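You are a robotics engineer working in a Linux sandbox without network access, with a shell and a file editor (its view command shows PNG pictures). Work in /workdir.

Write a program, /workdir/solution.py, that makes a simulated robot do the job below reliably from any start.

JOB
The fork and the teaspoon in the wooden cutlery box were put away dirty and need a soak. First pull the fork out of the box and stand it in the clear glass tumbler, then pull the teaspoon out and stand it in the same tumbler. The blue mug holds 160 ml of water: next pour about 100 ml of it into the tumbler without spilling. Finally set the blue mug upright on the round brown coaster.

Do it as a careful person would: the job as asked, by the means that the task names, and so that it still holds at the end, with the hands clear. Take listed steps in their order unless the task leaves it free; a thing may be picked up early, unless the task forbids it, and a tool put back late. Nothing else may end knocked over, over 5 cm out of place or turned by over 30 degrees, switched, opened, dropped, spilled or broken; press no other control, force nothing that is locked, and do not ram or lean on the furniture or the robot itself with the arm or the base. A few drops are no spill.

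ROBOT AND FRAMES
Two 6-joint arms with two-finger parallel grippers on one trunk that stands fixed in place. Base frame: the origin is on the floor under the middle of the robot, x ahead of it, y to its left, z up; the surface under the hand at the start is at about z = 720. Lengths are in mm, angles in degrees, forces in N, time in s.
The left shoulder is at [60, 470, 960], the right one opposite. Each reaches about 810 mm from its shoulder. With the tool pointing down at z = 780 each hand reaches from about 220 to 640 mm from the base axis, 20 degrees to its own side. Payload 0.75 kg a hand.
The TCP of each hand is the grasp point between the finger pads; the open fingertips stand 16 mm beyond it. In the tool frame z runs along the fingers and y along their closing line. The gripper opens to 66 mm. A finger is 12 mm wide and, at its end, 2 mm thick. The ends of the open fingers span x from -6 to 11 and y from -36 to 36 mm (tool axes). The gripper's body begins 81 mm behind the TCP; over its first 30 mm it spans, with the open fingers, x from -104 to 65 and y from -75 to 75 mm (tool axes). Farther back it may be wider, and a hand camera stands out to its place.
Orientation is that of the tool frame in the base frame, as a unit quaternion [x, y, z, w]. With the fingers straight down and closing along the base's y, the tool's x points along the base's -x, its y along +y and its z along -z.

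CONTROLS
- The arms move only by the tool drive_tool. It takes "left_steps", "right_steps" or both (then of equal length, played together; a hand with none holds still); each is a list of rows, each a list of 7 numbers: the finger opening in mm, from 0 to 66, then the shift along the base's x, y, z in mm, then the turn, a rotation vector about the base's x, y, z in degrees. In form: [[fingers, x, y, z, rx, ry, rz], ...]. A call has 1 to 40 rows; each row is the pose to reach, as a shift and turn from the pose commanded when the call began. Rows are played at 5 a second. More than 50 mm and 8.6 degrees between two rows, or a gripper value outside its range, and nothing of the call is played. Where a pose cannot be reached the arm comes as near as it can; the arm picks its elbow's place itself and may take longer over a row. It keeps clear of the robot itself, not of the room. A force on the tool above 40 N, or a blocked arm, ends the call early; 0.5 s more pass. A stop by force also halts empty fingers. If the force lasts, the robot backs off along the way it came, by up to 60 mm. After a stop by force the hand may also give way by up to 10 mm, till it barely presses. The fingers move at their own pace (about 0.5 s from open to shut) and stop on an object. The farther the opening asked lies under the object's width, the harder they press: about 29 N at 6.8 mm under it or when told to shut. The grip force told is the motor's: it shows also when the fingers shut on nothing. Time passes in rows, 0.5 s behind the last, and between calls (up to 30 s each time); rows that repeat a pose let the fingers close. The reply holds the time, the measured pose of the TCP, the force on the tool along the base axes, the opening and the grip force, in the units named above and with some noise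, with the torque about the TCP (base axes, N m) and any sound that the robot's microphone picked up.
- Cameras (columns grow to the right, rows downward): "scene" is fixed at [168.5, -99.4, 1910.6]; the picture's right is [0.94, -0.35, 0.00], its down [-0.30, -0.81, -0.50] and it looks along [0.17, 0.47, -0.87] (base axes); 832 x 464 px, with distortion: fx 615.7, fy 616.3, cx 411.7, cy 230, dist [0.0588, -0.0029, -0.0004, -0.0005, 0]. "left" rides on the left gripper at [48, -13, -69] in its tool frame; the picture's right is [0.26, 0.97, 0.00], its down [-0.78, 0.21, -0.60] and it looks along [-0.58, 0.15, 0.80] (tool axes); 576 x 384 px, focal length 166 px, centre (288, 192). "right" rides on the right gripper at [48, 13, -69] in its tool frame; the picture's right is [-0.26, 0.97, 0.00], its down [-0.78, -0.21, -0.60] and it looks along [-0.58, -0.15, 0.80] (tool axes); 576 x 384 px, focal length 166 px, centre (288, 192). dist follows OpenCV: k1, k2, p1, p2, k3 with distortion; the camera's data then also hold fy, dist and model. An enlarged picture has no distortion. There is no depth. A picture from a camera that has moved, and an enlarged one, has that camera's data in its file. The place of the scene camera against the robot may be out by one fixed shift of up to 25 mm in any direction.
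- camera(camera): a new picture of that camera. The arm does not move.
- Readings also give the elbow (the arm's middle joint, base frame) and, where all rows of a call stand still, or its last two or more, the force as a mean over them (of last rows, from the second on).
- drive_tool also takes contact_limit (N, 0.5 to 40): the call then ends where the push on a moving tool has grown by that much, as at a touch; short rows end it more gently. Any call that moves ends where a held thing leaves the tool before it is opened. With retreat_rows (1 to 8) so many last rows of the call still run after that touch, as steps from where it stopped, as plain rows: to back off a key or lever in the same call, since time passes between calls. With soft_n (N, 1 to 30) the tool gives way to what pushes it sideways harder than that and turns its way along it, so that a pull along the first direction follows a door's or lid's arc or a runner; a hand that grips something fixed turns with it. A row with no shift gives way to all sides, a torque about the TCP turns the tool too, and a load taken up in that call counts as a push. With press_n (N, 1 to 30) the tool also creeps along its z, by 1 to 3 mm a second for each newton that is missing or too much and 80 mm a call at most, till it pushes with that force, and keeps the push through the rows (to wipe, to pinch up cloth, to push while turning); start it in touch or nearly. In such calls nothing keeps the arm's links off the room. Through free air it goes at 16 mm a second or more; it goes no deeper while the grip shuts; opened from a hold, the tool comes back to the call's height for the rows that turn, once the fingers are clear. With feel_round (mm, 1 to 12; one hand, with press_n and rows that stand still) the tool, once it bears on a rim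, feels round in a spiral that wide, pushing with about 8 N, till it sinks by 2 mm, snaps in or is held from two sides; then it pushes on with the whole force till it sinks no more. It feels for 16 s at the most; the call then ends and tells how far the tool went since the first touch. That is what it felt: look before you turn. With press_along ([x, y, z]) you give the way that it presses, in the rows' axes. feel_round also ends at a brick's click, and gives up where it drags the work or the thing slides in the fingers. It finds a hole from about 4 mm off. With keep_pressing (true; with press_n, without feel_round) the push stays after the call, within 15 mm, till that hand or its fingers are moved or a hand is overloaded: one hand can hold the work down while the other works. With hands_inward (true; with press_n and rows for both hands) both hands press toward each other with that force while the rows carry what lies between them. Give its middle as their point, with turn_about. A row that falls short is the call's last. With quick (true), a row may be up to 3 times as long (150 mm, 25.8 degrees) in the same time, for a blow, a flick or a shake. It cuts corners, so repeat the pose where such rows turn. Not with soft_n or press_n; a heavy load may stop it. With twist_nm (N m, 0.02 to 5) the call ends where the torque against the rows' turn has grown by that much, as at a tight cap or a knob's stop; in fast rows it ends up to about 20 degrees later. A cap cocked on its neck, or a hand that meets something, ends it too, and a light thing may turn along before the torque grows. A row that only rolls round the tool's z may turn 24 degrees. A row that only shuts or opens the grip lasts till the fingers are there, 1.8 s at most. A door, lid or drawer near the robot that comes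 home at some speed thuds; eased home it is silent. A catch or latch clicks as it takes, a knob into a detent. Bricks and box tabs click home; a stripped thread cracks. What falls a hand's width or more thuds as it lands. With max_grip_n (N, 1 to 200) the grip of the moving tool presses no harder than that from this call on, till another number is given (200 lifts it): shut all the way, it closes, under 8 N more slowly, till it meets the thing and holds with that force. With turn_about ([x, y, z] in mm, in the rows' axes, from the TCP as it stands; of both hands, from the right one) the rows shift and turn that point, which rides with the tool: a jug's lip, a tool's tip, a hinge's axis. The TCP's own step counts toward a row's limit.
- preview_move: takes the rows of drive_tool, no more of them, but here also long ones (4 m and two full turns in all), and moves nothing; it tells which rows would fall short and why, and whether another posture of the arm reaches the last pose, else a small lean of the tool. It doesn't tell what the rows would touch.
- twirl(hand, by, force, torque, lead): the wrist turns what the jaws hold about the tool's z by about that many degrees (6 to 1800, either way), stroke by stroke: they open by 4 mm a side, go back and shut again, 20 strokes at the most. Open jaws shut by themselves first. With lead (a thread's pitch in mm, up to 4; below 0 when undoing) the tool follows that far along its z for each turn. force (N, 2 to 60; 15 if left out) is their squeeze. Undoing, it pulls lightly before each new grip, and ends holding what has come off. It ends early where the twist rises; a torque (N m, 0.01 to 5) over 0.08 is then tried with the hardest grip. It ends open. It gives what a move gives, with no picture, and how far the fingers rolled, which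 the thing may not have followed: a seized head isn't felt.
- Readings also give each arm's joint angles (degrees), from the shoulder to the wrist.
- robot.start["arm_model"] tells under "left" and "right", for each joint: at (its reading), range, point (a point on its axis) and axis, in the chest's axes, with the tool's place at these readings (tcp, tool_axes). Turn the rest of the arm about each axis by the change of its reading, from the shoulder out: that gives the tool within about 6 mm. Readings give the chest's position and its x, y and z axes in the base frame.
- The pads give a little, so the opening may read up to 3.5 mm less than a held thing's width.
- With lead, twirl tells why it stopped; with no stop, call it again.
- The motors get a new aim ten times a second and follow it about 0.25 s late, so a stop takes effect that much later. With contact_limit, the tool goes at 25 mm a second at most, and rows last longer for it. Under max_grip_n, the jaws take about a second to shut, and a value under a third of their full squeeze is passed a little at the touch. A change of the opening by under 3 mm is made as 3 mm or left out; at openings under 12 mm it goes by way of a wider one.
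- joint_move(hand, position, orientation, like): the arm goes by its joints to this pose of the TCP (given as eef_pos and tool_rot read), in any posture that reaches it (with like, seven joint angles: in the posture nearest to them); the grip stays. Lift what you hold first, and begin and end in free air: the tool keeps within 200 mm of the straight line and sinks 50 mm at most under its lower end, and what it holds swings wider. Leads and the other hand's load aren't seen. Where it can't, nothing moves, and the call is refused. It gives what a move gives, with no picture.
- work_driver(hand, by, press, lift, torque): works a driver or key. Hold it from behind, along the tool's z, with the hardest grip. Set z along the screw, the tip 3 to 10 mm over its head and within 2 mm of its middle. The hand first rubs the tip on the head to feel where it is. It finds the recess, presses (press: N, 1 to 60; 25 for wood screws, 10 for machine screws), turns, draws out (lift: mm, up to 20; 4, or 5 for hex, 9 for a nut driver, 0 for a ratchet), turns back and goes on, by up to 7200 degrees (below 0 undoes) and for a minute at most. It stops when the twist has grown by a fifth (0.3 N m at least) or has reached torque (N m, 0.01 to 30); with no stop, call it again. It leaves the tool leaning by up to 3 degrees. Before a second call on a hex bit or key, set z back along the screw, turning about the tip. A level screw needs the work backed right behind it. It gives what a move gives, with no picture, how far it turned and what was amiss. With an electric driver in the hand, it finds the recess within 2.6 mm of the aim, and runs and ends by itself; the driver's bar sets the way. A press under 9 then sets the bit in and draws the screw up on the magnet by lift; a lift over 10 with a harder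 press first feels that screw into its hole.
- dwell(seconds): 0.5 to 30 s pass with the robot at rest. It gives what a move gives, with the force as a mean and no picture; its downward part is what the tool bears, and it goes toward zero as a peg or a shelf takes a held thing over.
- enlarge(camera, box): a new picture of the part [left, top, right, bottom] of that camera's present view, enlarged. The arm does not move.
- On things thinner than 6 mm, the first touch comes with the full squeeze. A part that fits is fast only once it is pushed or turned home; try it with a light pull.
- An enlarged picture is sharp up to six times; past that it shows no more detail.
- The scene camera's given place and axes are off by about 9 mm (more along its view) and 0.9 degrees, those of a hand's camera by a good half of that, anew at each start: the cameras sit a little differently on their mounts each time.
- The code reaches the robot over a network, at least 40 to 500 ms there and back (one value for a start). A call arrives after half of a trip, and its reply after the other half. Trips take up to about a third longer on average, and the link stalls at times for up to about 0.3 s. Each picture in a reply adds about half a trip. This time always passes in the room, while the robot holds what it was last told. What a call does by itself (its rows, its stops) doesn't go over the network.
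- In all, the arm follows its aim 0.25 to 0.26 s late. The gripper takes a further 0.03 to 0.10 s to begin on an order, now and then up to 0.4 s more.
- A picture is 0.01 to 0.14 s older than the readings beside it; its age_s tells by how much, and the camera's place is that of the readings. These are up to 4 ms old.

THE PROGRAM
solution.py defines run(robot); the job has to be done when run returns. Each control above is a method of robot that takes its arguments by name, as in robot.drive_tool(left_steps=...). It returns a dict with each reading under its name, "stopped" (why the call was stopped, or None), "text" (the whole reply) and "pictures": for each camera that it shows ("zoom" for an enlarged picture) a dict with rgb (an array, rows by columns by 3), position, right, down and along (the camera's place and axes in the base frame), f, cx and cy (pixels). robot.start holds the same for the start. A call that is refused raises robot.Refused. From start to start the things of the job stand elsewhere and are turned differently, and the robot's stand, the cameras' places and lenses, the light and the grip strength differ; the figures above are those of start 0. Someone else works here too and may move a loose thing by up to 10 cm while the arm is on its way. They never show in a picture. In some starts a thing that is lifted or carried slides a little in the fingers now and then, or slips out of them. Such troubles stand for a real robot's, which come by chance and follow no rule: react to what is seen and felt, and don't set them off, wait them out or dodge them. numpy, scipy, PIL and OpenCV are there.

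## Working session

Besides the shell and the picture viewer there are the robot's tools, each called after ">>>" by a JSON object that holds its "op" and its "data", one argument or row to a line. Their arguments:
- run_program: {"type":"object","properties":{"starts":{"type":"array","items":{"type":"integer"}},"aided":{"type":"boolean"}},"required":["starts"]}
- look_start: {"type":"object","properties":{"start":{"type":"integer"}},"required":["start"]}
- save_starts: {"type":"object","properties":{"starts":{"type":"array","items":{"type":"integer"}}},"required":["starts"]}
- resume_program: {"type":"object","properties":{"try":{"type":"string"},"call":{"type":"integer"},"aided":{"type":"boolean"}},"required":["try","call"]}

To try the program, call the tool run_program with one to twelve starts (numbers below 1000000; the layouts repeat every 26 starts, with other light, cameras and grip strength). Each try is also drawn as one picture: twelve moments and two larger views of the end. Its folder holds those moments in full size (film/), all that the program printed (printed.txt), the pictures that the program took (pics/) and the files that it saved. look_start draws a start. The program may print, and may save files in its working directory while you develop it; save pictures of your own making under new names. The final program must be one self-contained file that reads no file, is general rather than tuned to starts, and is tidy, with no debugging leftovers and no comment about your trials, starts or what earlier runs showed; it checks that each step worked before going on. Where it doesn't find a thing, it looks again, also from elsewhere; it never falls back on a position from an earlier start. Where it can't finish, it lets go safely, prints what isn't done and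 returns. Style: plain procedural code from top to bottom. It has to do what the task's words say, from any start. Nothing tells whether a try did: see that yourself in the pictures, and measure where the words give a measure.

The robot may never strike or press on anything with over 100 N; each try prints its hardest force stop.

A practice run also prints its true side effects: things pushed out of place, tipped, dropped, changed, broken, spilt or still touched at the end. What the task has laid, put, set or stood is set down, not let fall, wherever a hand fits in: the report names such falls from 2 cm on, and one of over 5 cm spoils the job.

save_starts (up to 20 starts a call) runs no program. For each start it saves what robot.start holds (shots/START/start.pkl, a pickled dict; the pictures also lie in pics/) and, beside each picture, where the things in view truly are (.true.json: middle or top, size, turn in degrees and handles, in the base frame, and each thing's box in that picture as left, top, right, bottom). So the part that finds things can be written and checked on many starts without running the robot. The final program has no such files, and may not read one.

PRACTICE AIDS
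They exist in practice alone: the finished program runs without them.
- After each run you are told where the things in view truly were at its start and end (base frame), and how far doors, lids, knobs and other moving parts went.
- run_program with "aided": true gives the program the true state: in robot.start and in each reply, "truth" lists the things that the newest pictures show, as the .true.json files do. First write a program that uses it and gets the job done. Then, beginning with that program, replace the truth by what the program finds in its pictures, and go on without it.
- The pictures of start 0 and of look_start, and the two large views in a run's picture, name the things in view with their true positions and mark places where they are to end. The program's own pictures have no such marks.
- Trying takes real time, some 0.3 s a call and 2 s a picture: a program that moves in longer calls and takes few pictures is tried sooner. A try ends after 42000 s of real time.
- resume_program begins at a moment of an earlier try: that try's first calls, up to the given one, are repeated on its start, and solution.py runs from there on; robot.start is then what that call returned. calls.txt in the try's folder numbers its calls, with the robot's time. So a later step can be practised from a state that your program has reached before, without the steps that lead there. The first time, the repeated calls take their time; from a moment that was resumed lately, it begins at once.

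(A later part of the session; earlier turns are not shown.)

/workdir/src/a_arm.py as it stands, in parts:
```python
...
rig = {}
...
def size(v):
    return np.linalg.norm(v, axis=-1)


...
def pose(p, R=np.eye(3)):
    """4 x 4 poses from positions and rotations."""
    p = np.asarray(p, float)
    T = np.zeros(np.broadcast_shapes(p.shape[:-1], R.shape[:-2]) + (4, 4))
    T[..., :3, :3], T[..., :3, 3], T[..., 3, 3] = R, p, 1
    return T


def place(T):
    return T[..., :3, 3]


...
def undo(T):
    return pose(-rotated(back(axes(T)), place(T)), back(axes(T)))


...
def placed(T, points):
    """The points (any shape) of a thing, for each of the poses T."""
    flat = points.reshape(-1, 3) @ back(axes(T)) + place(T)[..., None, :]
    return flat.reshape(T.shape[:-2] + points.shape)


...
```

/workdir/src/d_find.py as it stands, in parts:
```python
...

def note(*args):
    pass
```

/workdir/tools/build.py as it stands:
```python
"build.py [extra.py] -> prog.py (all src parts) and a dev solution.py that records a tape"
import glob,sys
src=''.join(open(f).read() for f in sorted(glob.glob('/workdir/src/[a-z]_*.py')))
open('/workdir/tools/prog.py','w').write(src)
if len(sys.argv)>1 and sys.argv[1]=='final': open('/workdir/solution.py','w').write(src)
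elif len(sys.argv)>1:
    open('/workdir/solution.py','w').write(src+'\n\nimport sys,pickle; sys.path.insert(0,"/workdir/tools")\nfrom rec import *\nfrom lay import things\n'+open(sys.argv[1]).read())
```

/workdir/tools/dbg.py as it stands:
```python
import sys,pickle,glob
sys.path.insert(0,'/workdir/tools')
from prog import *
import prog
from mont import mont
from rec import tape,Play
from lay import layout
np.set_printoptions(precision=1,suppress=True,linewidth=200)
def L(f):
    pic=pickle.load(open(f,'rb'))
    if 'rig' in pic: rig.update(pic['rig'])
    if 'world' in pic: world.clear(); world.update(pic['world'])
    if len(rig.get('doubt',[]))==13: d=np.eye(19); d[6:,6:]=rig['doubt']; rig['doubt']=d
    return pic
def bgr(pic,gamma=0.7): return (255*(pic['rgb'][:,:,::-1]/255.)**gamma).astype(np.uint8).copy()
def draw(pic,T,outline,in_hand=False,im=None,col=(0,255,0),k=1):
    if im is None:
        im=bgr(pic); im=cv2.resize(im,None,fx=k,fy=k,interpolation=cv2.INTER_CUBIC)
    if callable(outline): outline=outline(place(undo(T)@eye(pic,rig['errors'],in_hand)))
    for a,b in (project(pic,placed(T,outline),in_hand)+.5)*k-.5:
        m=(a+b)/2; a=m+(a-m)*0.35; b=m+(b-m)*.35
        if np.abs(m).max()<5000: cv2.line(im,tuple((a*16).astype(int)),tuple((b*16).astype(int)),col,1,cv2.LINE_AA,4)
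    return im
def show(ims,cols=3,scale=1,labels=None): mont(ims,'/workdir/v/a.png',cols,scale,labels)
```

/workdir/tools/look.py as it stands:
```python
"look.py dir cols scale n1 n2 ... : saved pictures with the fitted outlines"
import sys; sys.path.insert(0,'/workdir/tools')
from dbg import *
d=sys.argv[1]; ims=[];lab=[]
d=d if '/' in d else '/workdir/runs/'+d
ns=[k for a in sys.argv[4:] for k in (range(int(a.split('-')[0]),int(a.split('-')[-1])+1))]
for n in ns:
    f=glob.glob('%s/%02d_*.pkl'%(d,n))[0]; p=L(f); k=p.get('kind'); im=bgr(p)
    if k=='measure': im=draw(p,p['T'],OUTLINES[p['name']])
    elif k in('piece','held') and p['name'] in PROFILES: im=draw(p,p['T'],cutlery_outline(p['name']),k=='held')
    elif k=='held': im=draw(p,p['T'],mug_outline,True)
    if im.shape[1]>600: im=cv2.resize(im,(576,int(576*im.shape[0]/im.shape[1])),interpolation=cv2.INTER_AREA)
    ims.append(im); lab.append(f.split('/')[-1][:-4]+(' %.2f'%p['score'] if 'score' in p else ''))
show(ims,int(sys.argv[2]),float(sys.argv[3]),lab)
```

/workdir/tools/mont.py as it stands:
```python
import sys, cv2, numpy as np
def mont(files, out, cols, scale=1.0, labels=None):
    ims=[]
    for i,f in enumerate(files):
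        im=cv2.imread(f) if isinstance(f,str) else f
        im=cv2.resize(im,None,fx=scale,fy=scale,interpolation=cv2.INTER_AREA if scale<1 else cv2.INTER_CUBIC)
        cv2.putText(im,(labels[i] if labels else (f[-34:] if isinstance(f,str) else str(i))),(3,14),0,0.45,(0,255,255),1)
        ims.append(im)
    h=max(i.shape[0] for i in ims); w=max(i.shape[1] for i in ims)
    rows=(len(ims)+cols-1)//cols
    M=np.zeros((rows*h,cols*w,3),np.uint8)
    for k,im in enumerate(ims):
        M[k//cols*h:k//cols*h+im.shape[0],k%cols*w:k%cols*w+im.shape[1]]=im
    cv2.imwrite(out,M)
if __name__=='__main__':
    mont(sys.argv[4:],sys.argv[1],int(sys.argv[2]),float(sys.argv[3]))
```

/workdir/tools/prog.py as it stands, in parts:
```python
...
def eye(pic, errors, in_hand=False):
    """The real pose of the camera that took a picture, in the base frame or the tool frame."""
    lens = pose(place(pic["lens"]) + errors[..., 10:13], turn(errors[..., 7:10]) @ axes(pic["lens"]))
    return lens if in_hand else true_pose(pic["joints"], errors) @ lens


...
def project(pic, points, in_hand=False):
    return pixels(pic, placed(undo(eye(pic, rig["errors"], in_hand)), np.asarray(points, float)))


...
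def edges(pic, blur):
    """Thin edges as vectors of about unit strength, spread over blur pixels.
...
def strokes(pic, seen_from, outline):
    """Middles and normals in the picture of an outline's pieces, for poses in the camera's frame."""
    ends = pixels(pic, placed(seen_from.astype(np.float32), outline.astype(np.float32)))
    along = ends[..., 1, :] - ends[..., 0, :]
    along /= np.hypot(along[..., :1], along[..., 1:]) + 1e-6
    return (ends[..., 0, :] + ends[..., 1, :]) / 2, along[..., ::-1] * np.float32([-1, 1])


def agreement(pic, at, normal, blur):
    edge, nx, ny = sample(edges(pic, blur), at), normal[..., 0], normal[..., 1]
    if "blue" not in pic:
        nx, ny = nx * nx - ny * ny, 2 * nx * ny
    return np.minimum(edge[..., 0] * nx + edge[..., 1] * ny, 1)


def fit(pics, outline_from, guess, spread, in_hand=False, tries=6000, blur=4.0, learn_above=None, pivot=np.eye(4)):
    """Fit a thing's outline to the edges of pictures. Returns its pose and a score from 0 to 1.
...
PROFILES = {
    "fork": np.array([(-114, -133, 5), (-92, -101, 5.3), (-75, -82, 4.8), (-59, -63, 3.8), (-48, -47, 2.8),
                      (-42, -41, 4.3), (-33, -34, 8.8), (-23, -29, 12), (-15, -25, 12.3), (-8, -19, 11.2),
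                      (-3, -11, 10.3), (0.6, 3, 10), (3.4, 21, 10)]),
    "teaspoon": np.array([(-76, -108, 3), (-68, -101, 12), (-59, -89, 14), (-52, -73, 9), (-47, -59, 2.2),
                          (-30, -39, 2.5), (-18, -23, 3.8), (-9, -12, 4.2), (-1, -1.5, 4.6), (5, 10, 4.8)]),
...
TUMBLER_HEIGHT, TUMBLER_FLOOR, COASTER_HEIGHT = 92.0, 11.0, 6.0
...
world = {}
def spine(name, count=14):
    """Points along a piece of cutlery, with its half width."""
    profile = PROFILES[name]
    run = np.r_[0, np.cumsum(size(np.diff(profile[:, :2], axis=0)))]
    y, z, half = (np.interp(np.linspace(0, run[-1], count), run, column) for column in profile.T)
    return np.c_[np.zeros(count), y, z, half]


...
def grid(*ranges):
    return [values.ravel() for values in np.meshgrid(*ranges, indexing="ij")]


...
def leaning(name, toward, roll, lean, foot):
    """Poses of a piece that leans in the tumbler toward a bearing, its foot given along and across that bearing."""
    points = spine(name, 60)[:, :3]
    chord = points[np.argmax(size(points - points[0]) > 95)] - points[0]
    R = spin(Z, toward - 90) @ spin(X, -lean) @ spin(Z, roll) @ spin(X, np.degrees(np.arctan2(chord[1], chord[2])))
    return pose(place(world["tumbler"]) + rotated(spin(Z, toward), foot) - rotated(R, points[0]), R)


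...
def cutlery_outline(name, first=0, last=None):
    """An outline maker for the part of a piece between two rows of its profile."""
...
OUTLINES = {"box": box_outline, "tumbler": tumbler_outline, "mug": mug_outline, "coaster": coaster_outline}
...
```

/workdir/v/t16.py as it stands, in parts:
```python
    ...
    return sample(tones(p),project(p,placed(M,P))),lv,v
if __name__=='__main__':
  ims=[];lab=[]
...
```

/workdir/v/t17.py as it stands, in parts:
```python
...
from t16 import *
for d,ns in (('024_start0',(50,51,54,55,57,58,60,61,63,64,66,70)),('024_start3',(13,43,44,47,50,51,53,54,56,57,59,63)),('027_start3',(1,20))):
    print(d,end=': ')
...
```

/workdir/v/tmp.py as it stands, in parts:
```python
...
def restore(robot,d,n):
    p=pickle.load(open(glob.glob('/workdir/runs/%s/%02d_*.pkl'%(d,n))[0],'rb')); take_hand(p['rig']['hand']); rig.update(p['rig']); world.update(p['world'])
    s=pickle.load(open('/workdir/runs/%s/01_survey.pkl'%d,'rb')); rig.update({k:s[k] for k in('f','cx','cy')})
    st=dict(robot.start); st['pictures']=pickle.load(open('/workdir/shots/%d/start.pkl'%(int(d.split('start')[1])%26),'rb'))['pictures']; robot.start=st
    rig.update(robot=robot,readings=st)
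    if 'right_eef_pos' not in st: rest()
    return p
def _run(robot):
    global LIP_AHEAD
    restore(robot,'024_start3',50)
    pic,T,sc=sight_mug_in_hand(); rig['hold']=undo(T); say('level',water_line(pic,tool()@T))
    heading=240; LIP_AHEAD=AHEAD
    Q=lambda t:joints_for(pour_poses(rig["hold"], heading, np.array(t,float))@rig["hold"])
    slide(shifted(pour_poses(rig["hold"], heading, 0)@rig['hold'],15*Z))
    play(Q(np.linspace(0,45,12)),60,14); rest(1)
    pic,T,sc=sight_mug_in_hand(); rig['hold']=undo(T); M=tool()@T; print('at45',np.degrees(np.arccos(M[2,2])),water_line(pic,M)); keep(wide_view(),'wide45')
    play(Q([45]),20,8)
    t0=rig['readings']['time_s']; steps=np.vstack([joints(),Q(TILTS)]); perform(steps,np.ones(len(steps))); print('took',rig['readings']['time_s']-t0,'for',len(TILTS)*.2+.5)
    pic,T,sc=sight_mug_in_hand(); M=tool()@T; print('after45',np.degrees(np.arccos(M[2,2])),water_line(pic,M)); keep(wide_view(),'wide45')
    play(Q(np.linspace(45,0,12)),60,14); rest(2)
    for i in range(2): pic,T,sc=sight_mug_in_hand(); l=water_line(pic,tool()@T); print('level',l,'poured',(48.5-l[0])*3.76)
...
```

View /workdir/v/a.png

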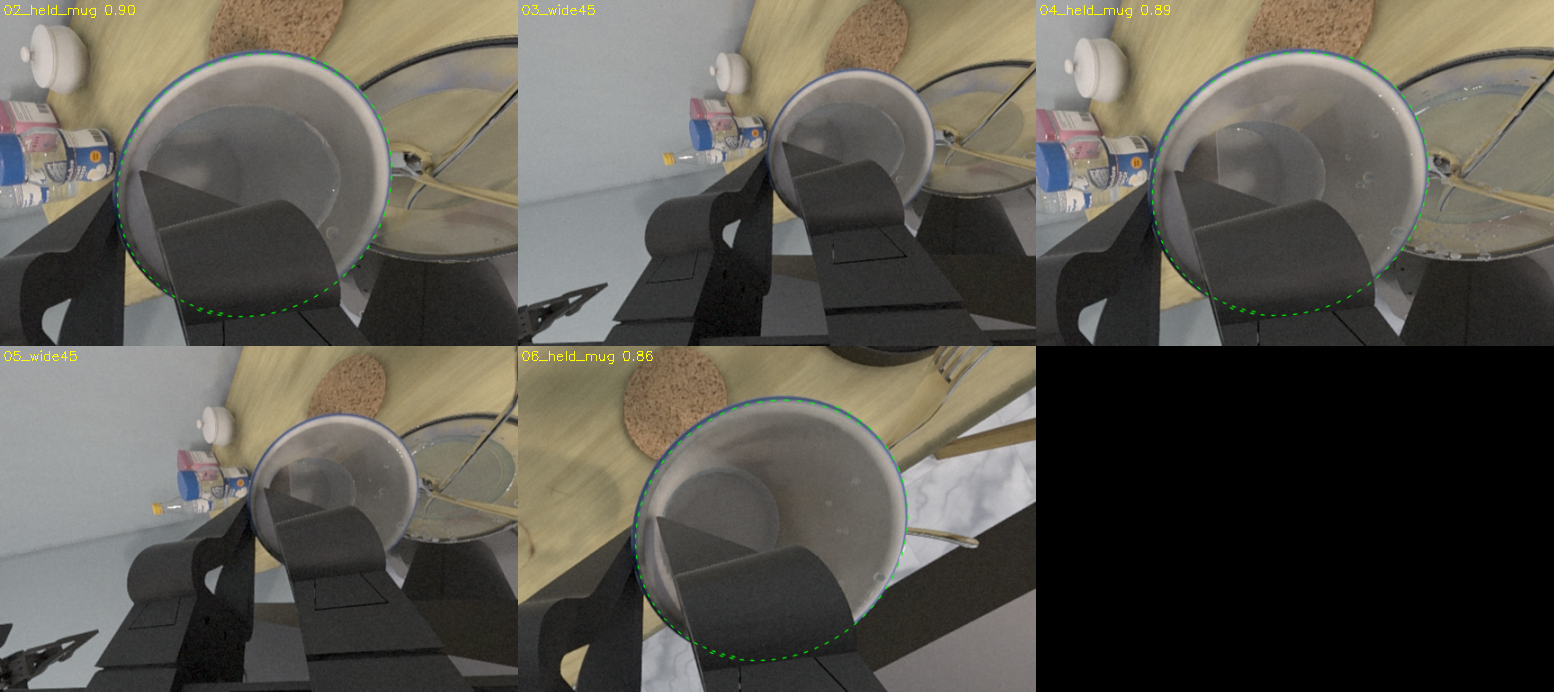

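```bash
cd /workdir && grep -E "held|stood|stand|down" runs/024_start9/log.txt | cut -c1-130; cat > tools/look2.py <<'EOF'
"look2.py cols scale dir:n,n-m dir:n ... : like look.py over several runs"
import sys; sys.path.insert(0,'/workdir/tools')
from dbg import *
def one(d,n):
    f=glob.glob('/workdir/runs/%s/%02d_*.pkl'%(d,n))[0]; p=L(f); k=p.get('kind'); im=bgr(p)
    if k=='measure': im=draw(p,p['T'],OUTLINES[p['name']])
    elif k in('piece','held') and p['name'] in PROFILES: im=draw(p,p['T'],cutlery_outline(p['name']),k=='held')
    elif k=='held': im=draw(p,p['T'],mug_outline,True)
    if im.shape[1]>600: im=cv2.resize(im,(576,int(576*im.shape[0]/im.shape[1])),interpolation=cv2.INTER_AREA)
    return im,d.split('start')[1]+':'+f.split('/')[-1][:-4]+(' %.2f'%p['score'] if 'score' in p else '')
if __name__=='__main__':
    out=[one(a.split(':')[0].replace('_','_start'),k) for a in sys.argv[3:] for r in a.split(':')[1].split(',') for k in range(int(r.split('-')[0]),int(r.split('-')[-1])+1)]
    show([o[0] for o in out],int(sys.argv[1]),float(sys.argv[2]),[o[1] for o in out])
EOF
python3 tools/look2.py 4 0.68 024_3:22,23,36,37 024_0:29,30,43,44 024_3:28,42 024_0:35,49 024_9:36,37,28,42
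```

```text
 20 c67 t115 held fork 0.54 [ 0.8 -0.6  2.5] moved [-3.1  0.4 -1.1] [-1.6  7.9 -1.7] 
 22 c71 t128 stand fork 138.23044665218268 [ 44.7 -15.1 148.7  37.4  40.3  71.5]
 22 c74 t133 held fork 0.55 [ 2.4 -0.7  3.5] moved [-1.2  0.5 -1.3] [ 8.6 -8.3  5.4] 
 23 c76 t140 snap down [ 175.8 -243.9  881.2] w 5.9
 28 c89 t153 pic stood fork
 34 c108 t185 held teaspoon 0.02 [ 2.3 -1.4  3.1] moved [-0.6  0.3 -2. ] [-1.5 -5.2  1.6] 
 36 c112 t198 stand teaspoon 80.97996520996094 [28.3 41.1 99.7 53.2 93.1 65.9]
 36 c115 t205 held teaspoon 0.04 [ 2.8 -0.8  2.7] moved [-0.8  0.1 -1.2] [-1.4 -3.4 -0.5] 
 37 c116 t209 snap down [ 280.9 -168.4  848.5] w 0.0
 42 c129 t223 pic stood teaspoon
 47 c145 t247 held mug 0.74 [ 1.2 36.8 81. ] moved [-2.3  2.4  0.1] [ 1.1  0.7 -0. ] 
 48 c149 t254 held mug 0.71 [ 1.8 37.  81.3] moved [-2.1  1.8 -0.2] [0.6 0.9 0. ] 
```

View /workdir/v/a.png

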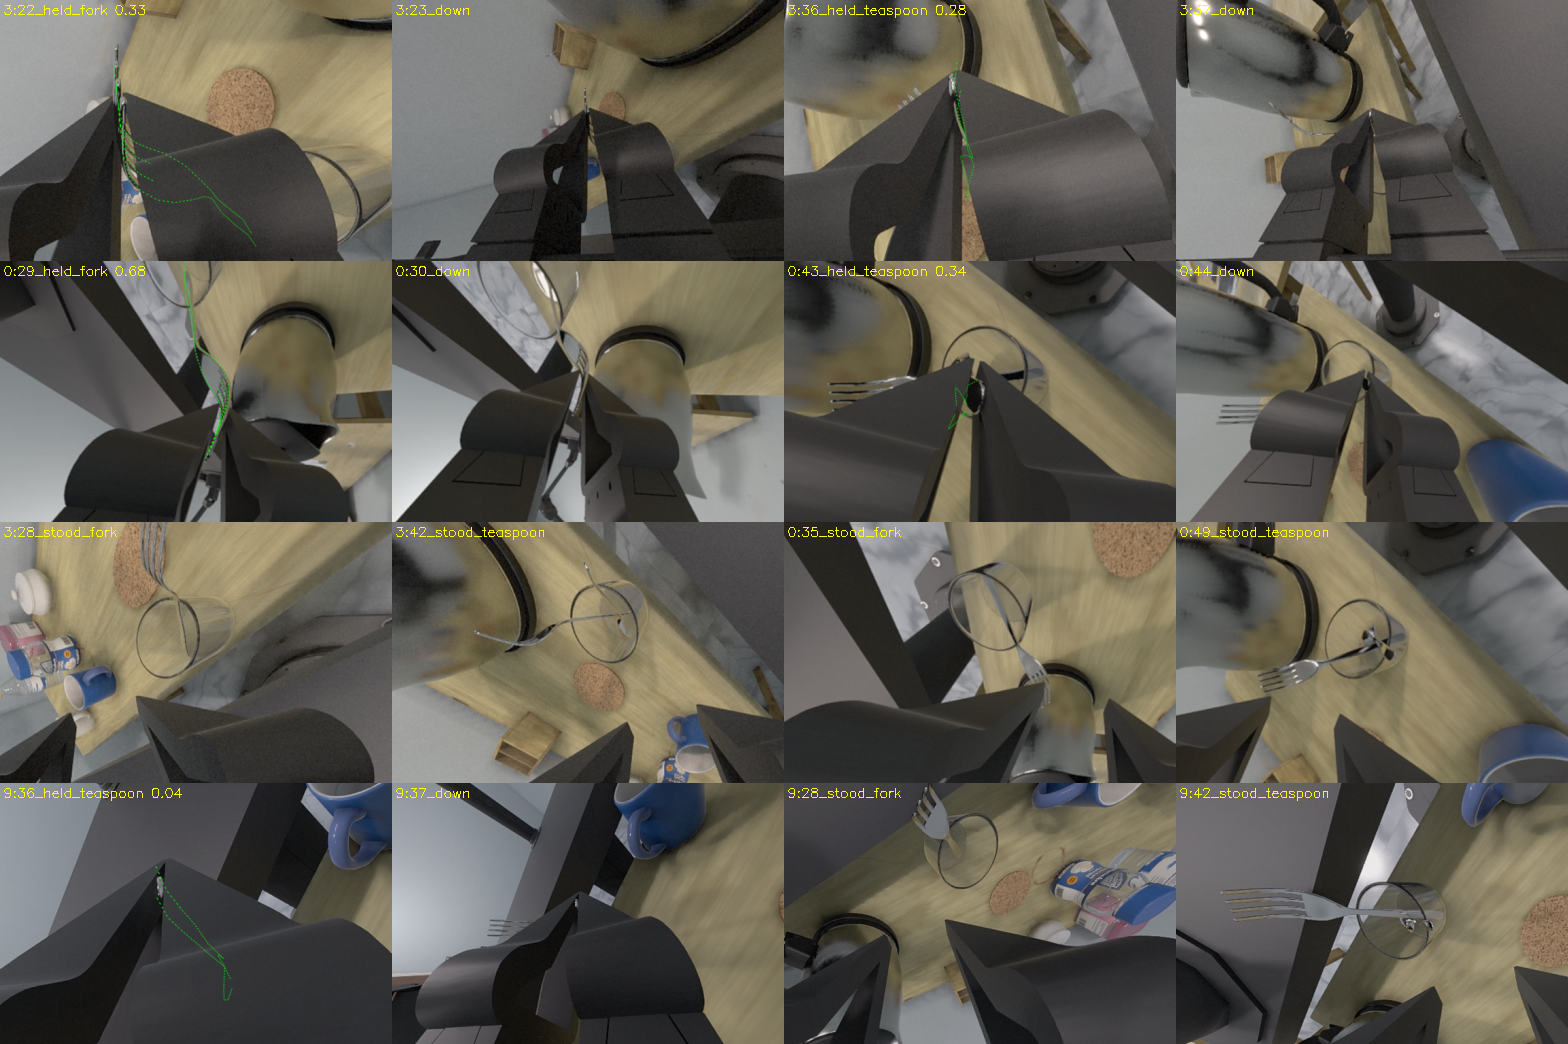

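```bash
cd /workdir
python3 - <<'EOF'
p='src/d_find.py'; s=open(p).read()
s=s.replace('''def note(*args):''','''def find_piece(pic, name, poses, pivot=np.eye(4)):
    """Fit a piece near the likeliest of many poses, on edges other than those of the other piece."""
    pic = {key: value for key, value in pic.items() if key != "edges"}
    for other in set(PROFILES) & set(world) - {name}:
        y, z, half = PROFILES[other].T
        border = project(pic, placed(world[other], np.r_[np.c_[half, y, z], np.c_[-half, y, z][::-1]])).astype(np.int32)
        cv2.polylines(cv2.fillPoly(edges(pic, 0), [border], 0), [border], True, 0, 5)
    outline, lens = cutlery_outline(name), undo(eye(pic, rig["errors"]))
    rough = np.concatenate([agreement(pic, *strokes(pic, lens @ part, outline(Z)[::3]), 2.5).mean(-1)
                            for part in np.array_split(poses, 1 + len(poses) // 4000)])
    fits = []
    for _ in range(4):
        best = poses[rough.argmax()]
        fits.append(fit([pic], outline, best, [2.5, 2.5, 2.5, 3, 6, 6], tries=1800, blur=3.0, pivot=pivot))
        rough[(size(place(poses) - place(best)) < 12) & (poses[:, :3, 0] @ best[:3, 0] > 0.5)] = -1
    T, score = max(fits, key=lambda result: result[1])
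    note("piece", name, T, score, pic, T)
    return T, score


def note(*args):''')
open(p,'w').write(s)
EOF
python3 tools/build.py; cat > v/t18.py <<'EOF'
import sys,time; sys.path.insert(0,'tools')
from dbg import *
ims=[];lab=[]
for d,ns in (('024_start3',(28,42)),('024_start0',(35,49)),('024_start9',(28,42))):
  for n in ns:
    p=L(glob.glob('runs/%s/%02d_*.pkl'%(d,n))[0]); im=None; [world.pop(k,0) for k in PROFILES]; t=time.time(); l=''
    for name in PROFILES:
        toward,roll,lean,aside=grid(np.arange(0,360,3),[0,50,130,180,-130,-50],[28,34,40],[-16,-8,0,8,16])
        foot=np.c_[np.sqrt(37**2-aside**2)-78*np.tan(np.radians(lean)),aside,0*aside+TUMBLER_FLOOR+2]
        T,sc=find_piece(p,name,leaning(name,toward,roll,lean,foot),pose(spine(name)[8,:3])); l+=' %.2f'%sc
        if name=='fork': world[name]=T
        im=draw(p,T,cutlery_outline(name),im=im,col=(0,255,0) if name=='fork' else (0,0,255))
    print(d,n,l,time.time()-t); ims.append(im); lab.append(l)
show(ims,3,0.9,lab)
EOF
python3 v/t18.py
```

```text
024_start3 28  0.54 0.51 0.6799044609069824
024_start3 42  0.59 0.49 0.6858899593353271
024_start0 35  0.58 0.62 0.6901736259460449
024_start0 49  0.44 0.51 0.6884305477142334
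024_start9 28  0.60 0.45 0.683264970779419
024_start9 42  0.58 0.51 0.6932129859924316
```

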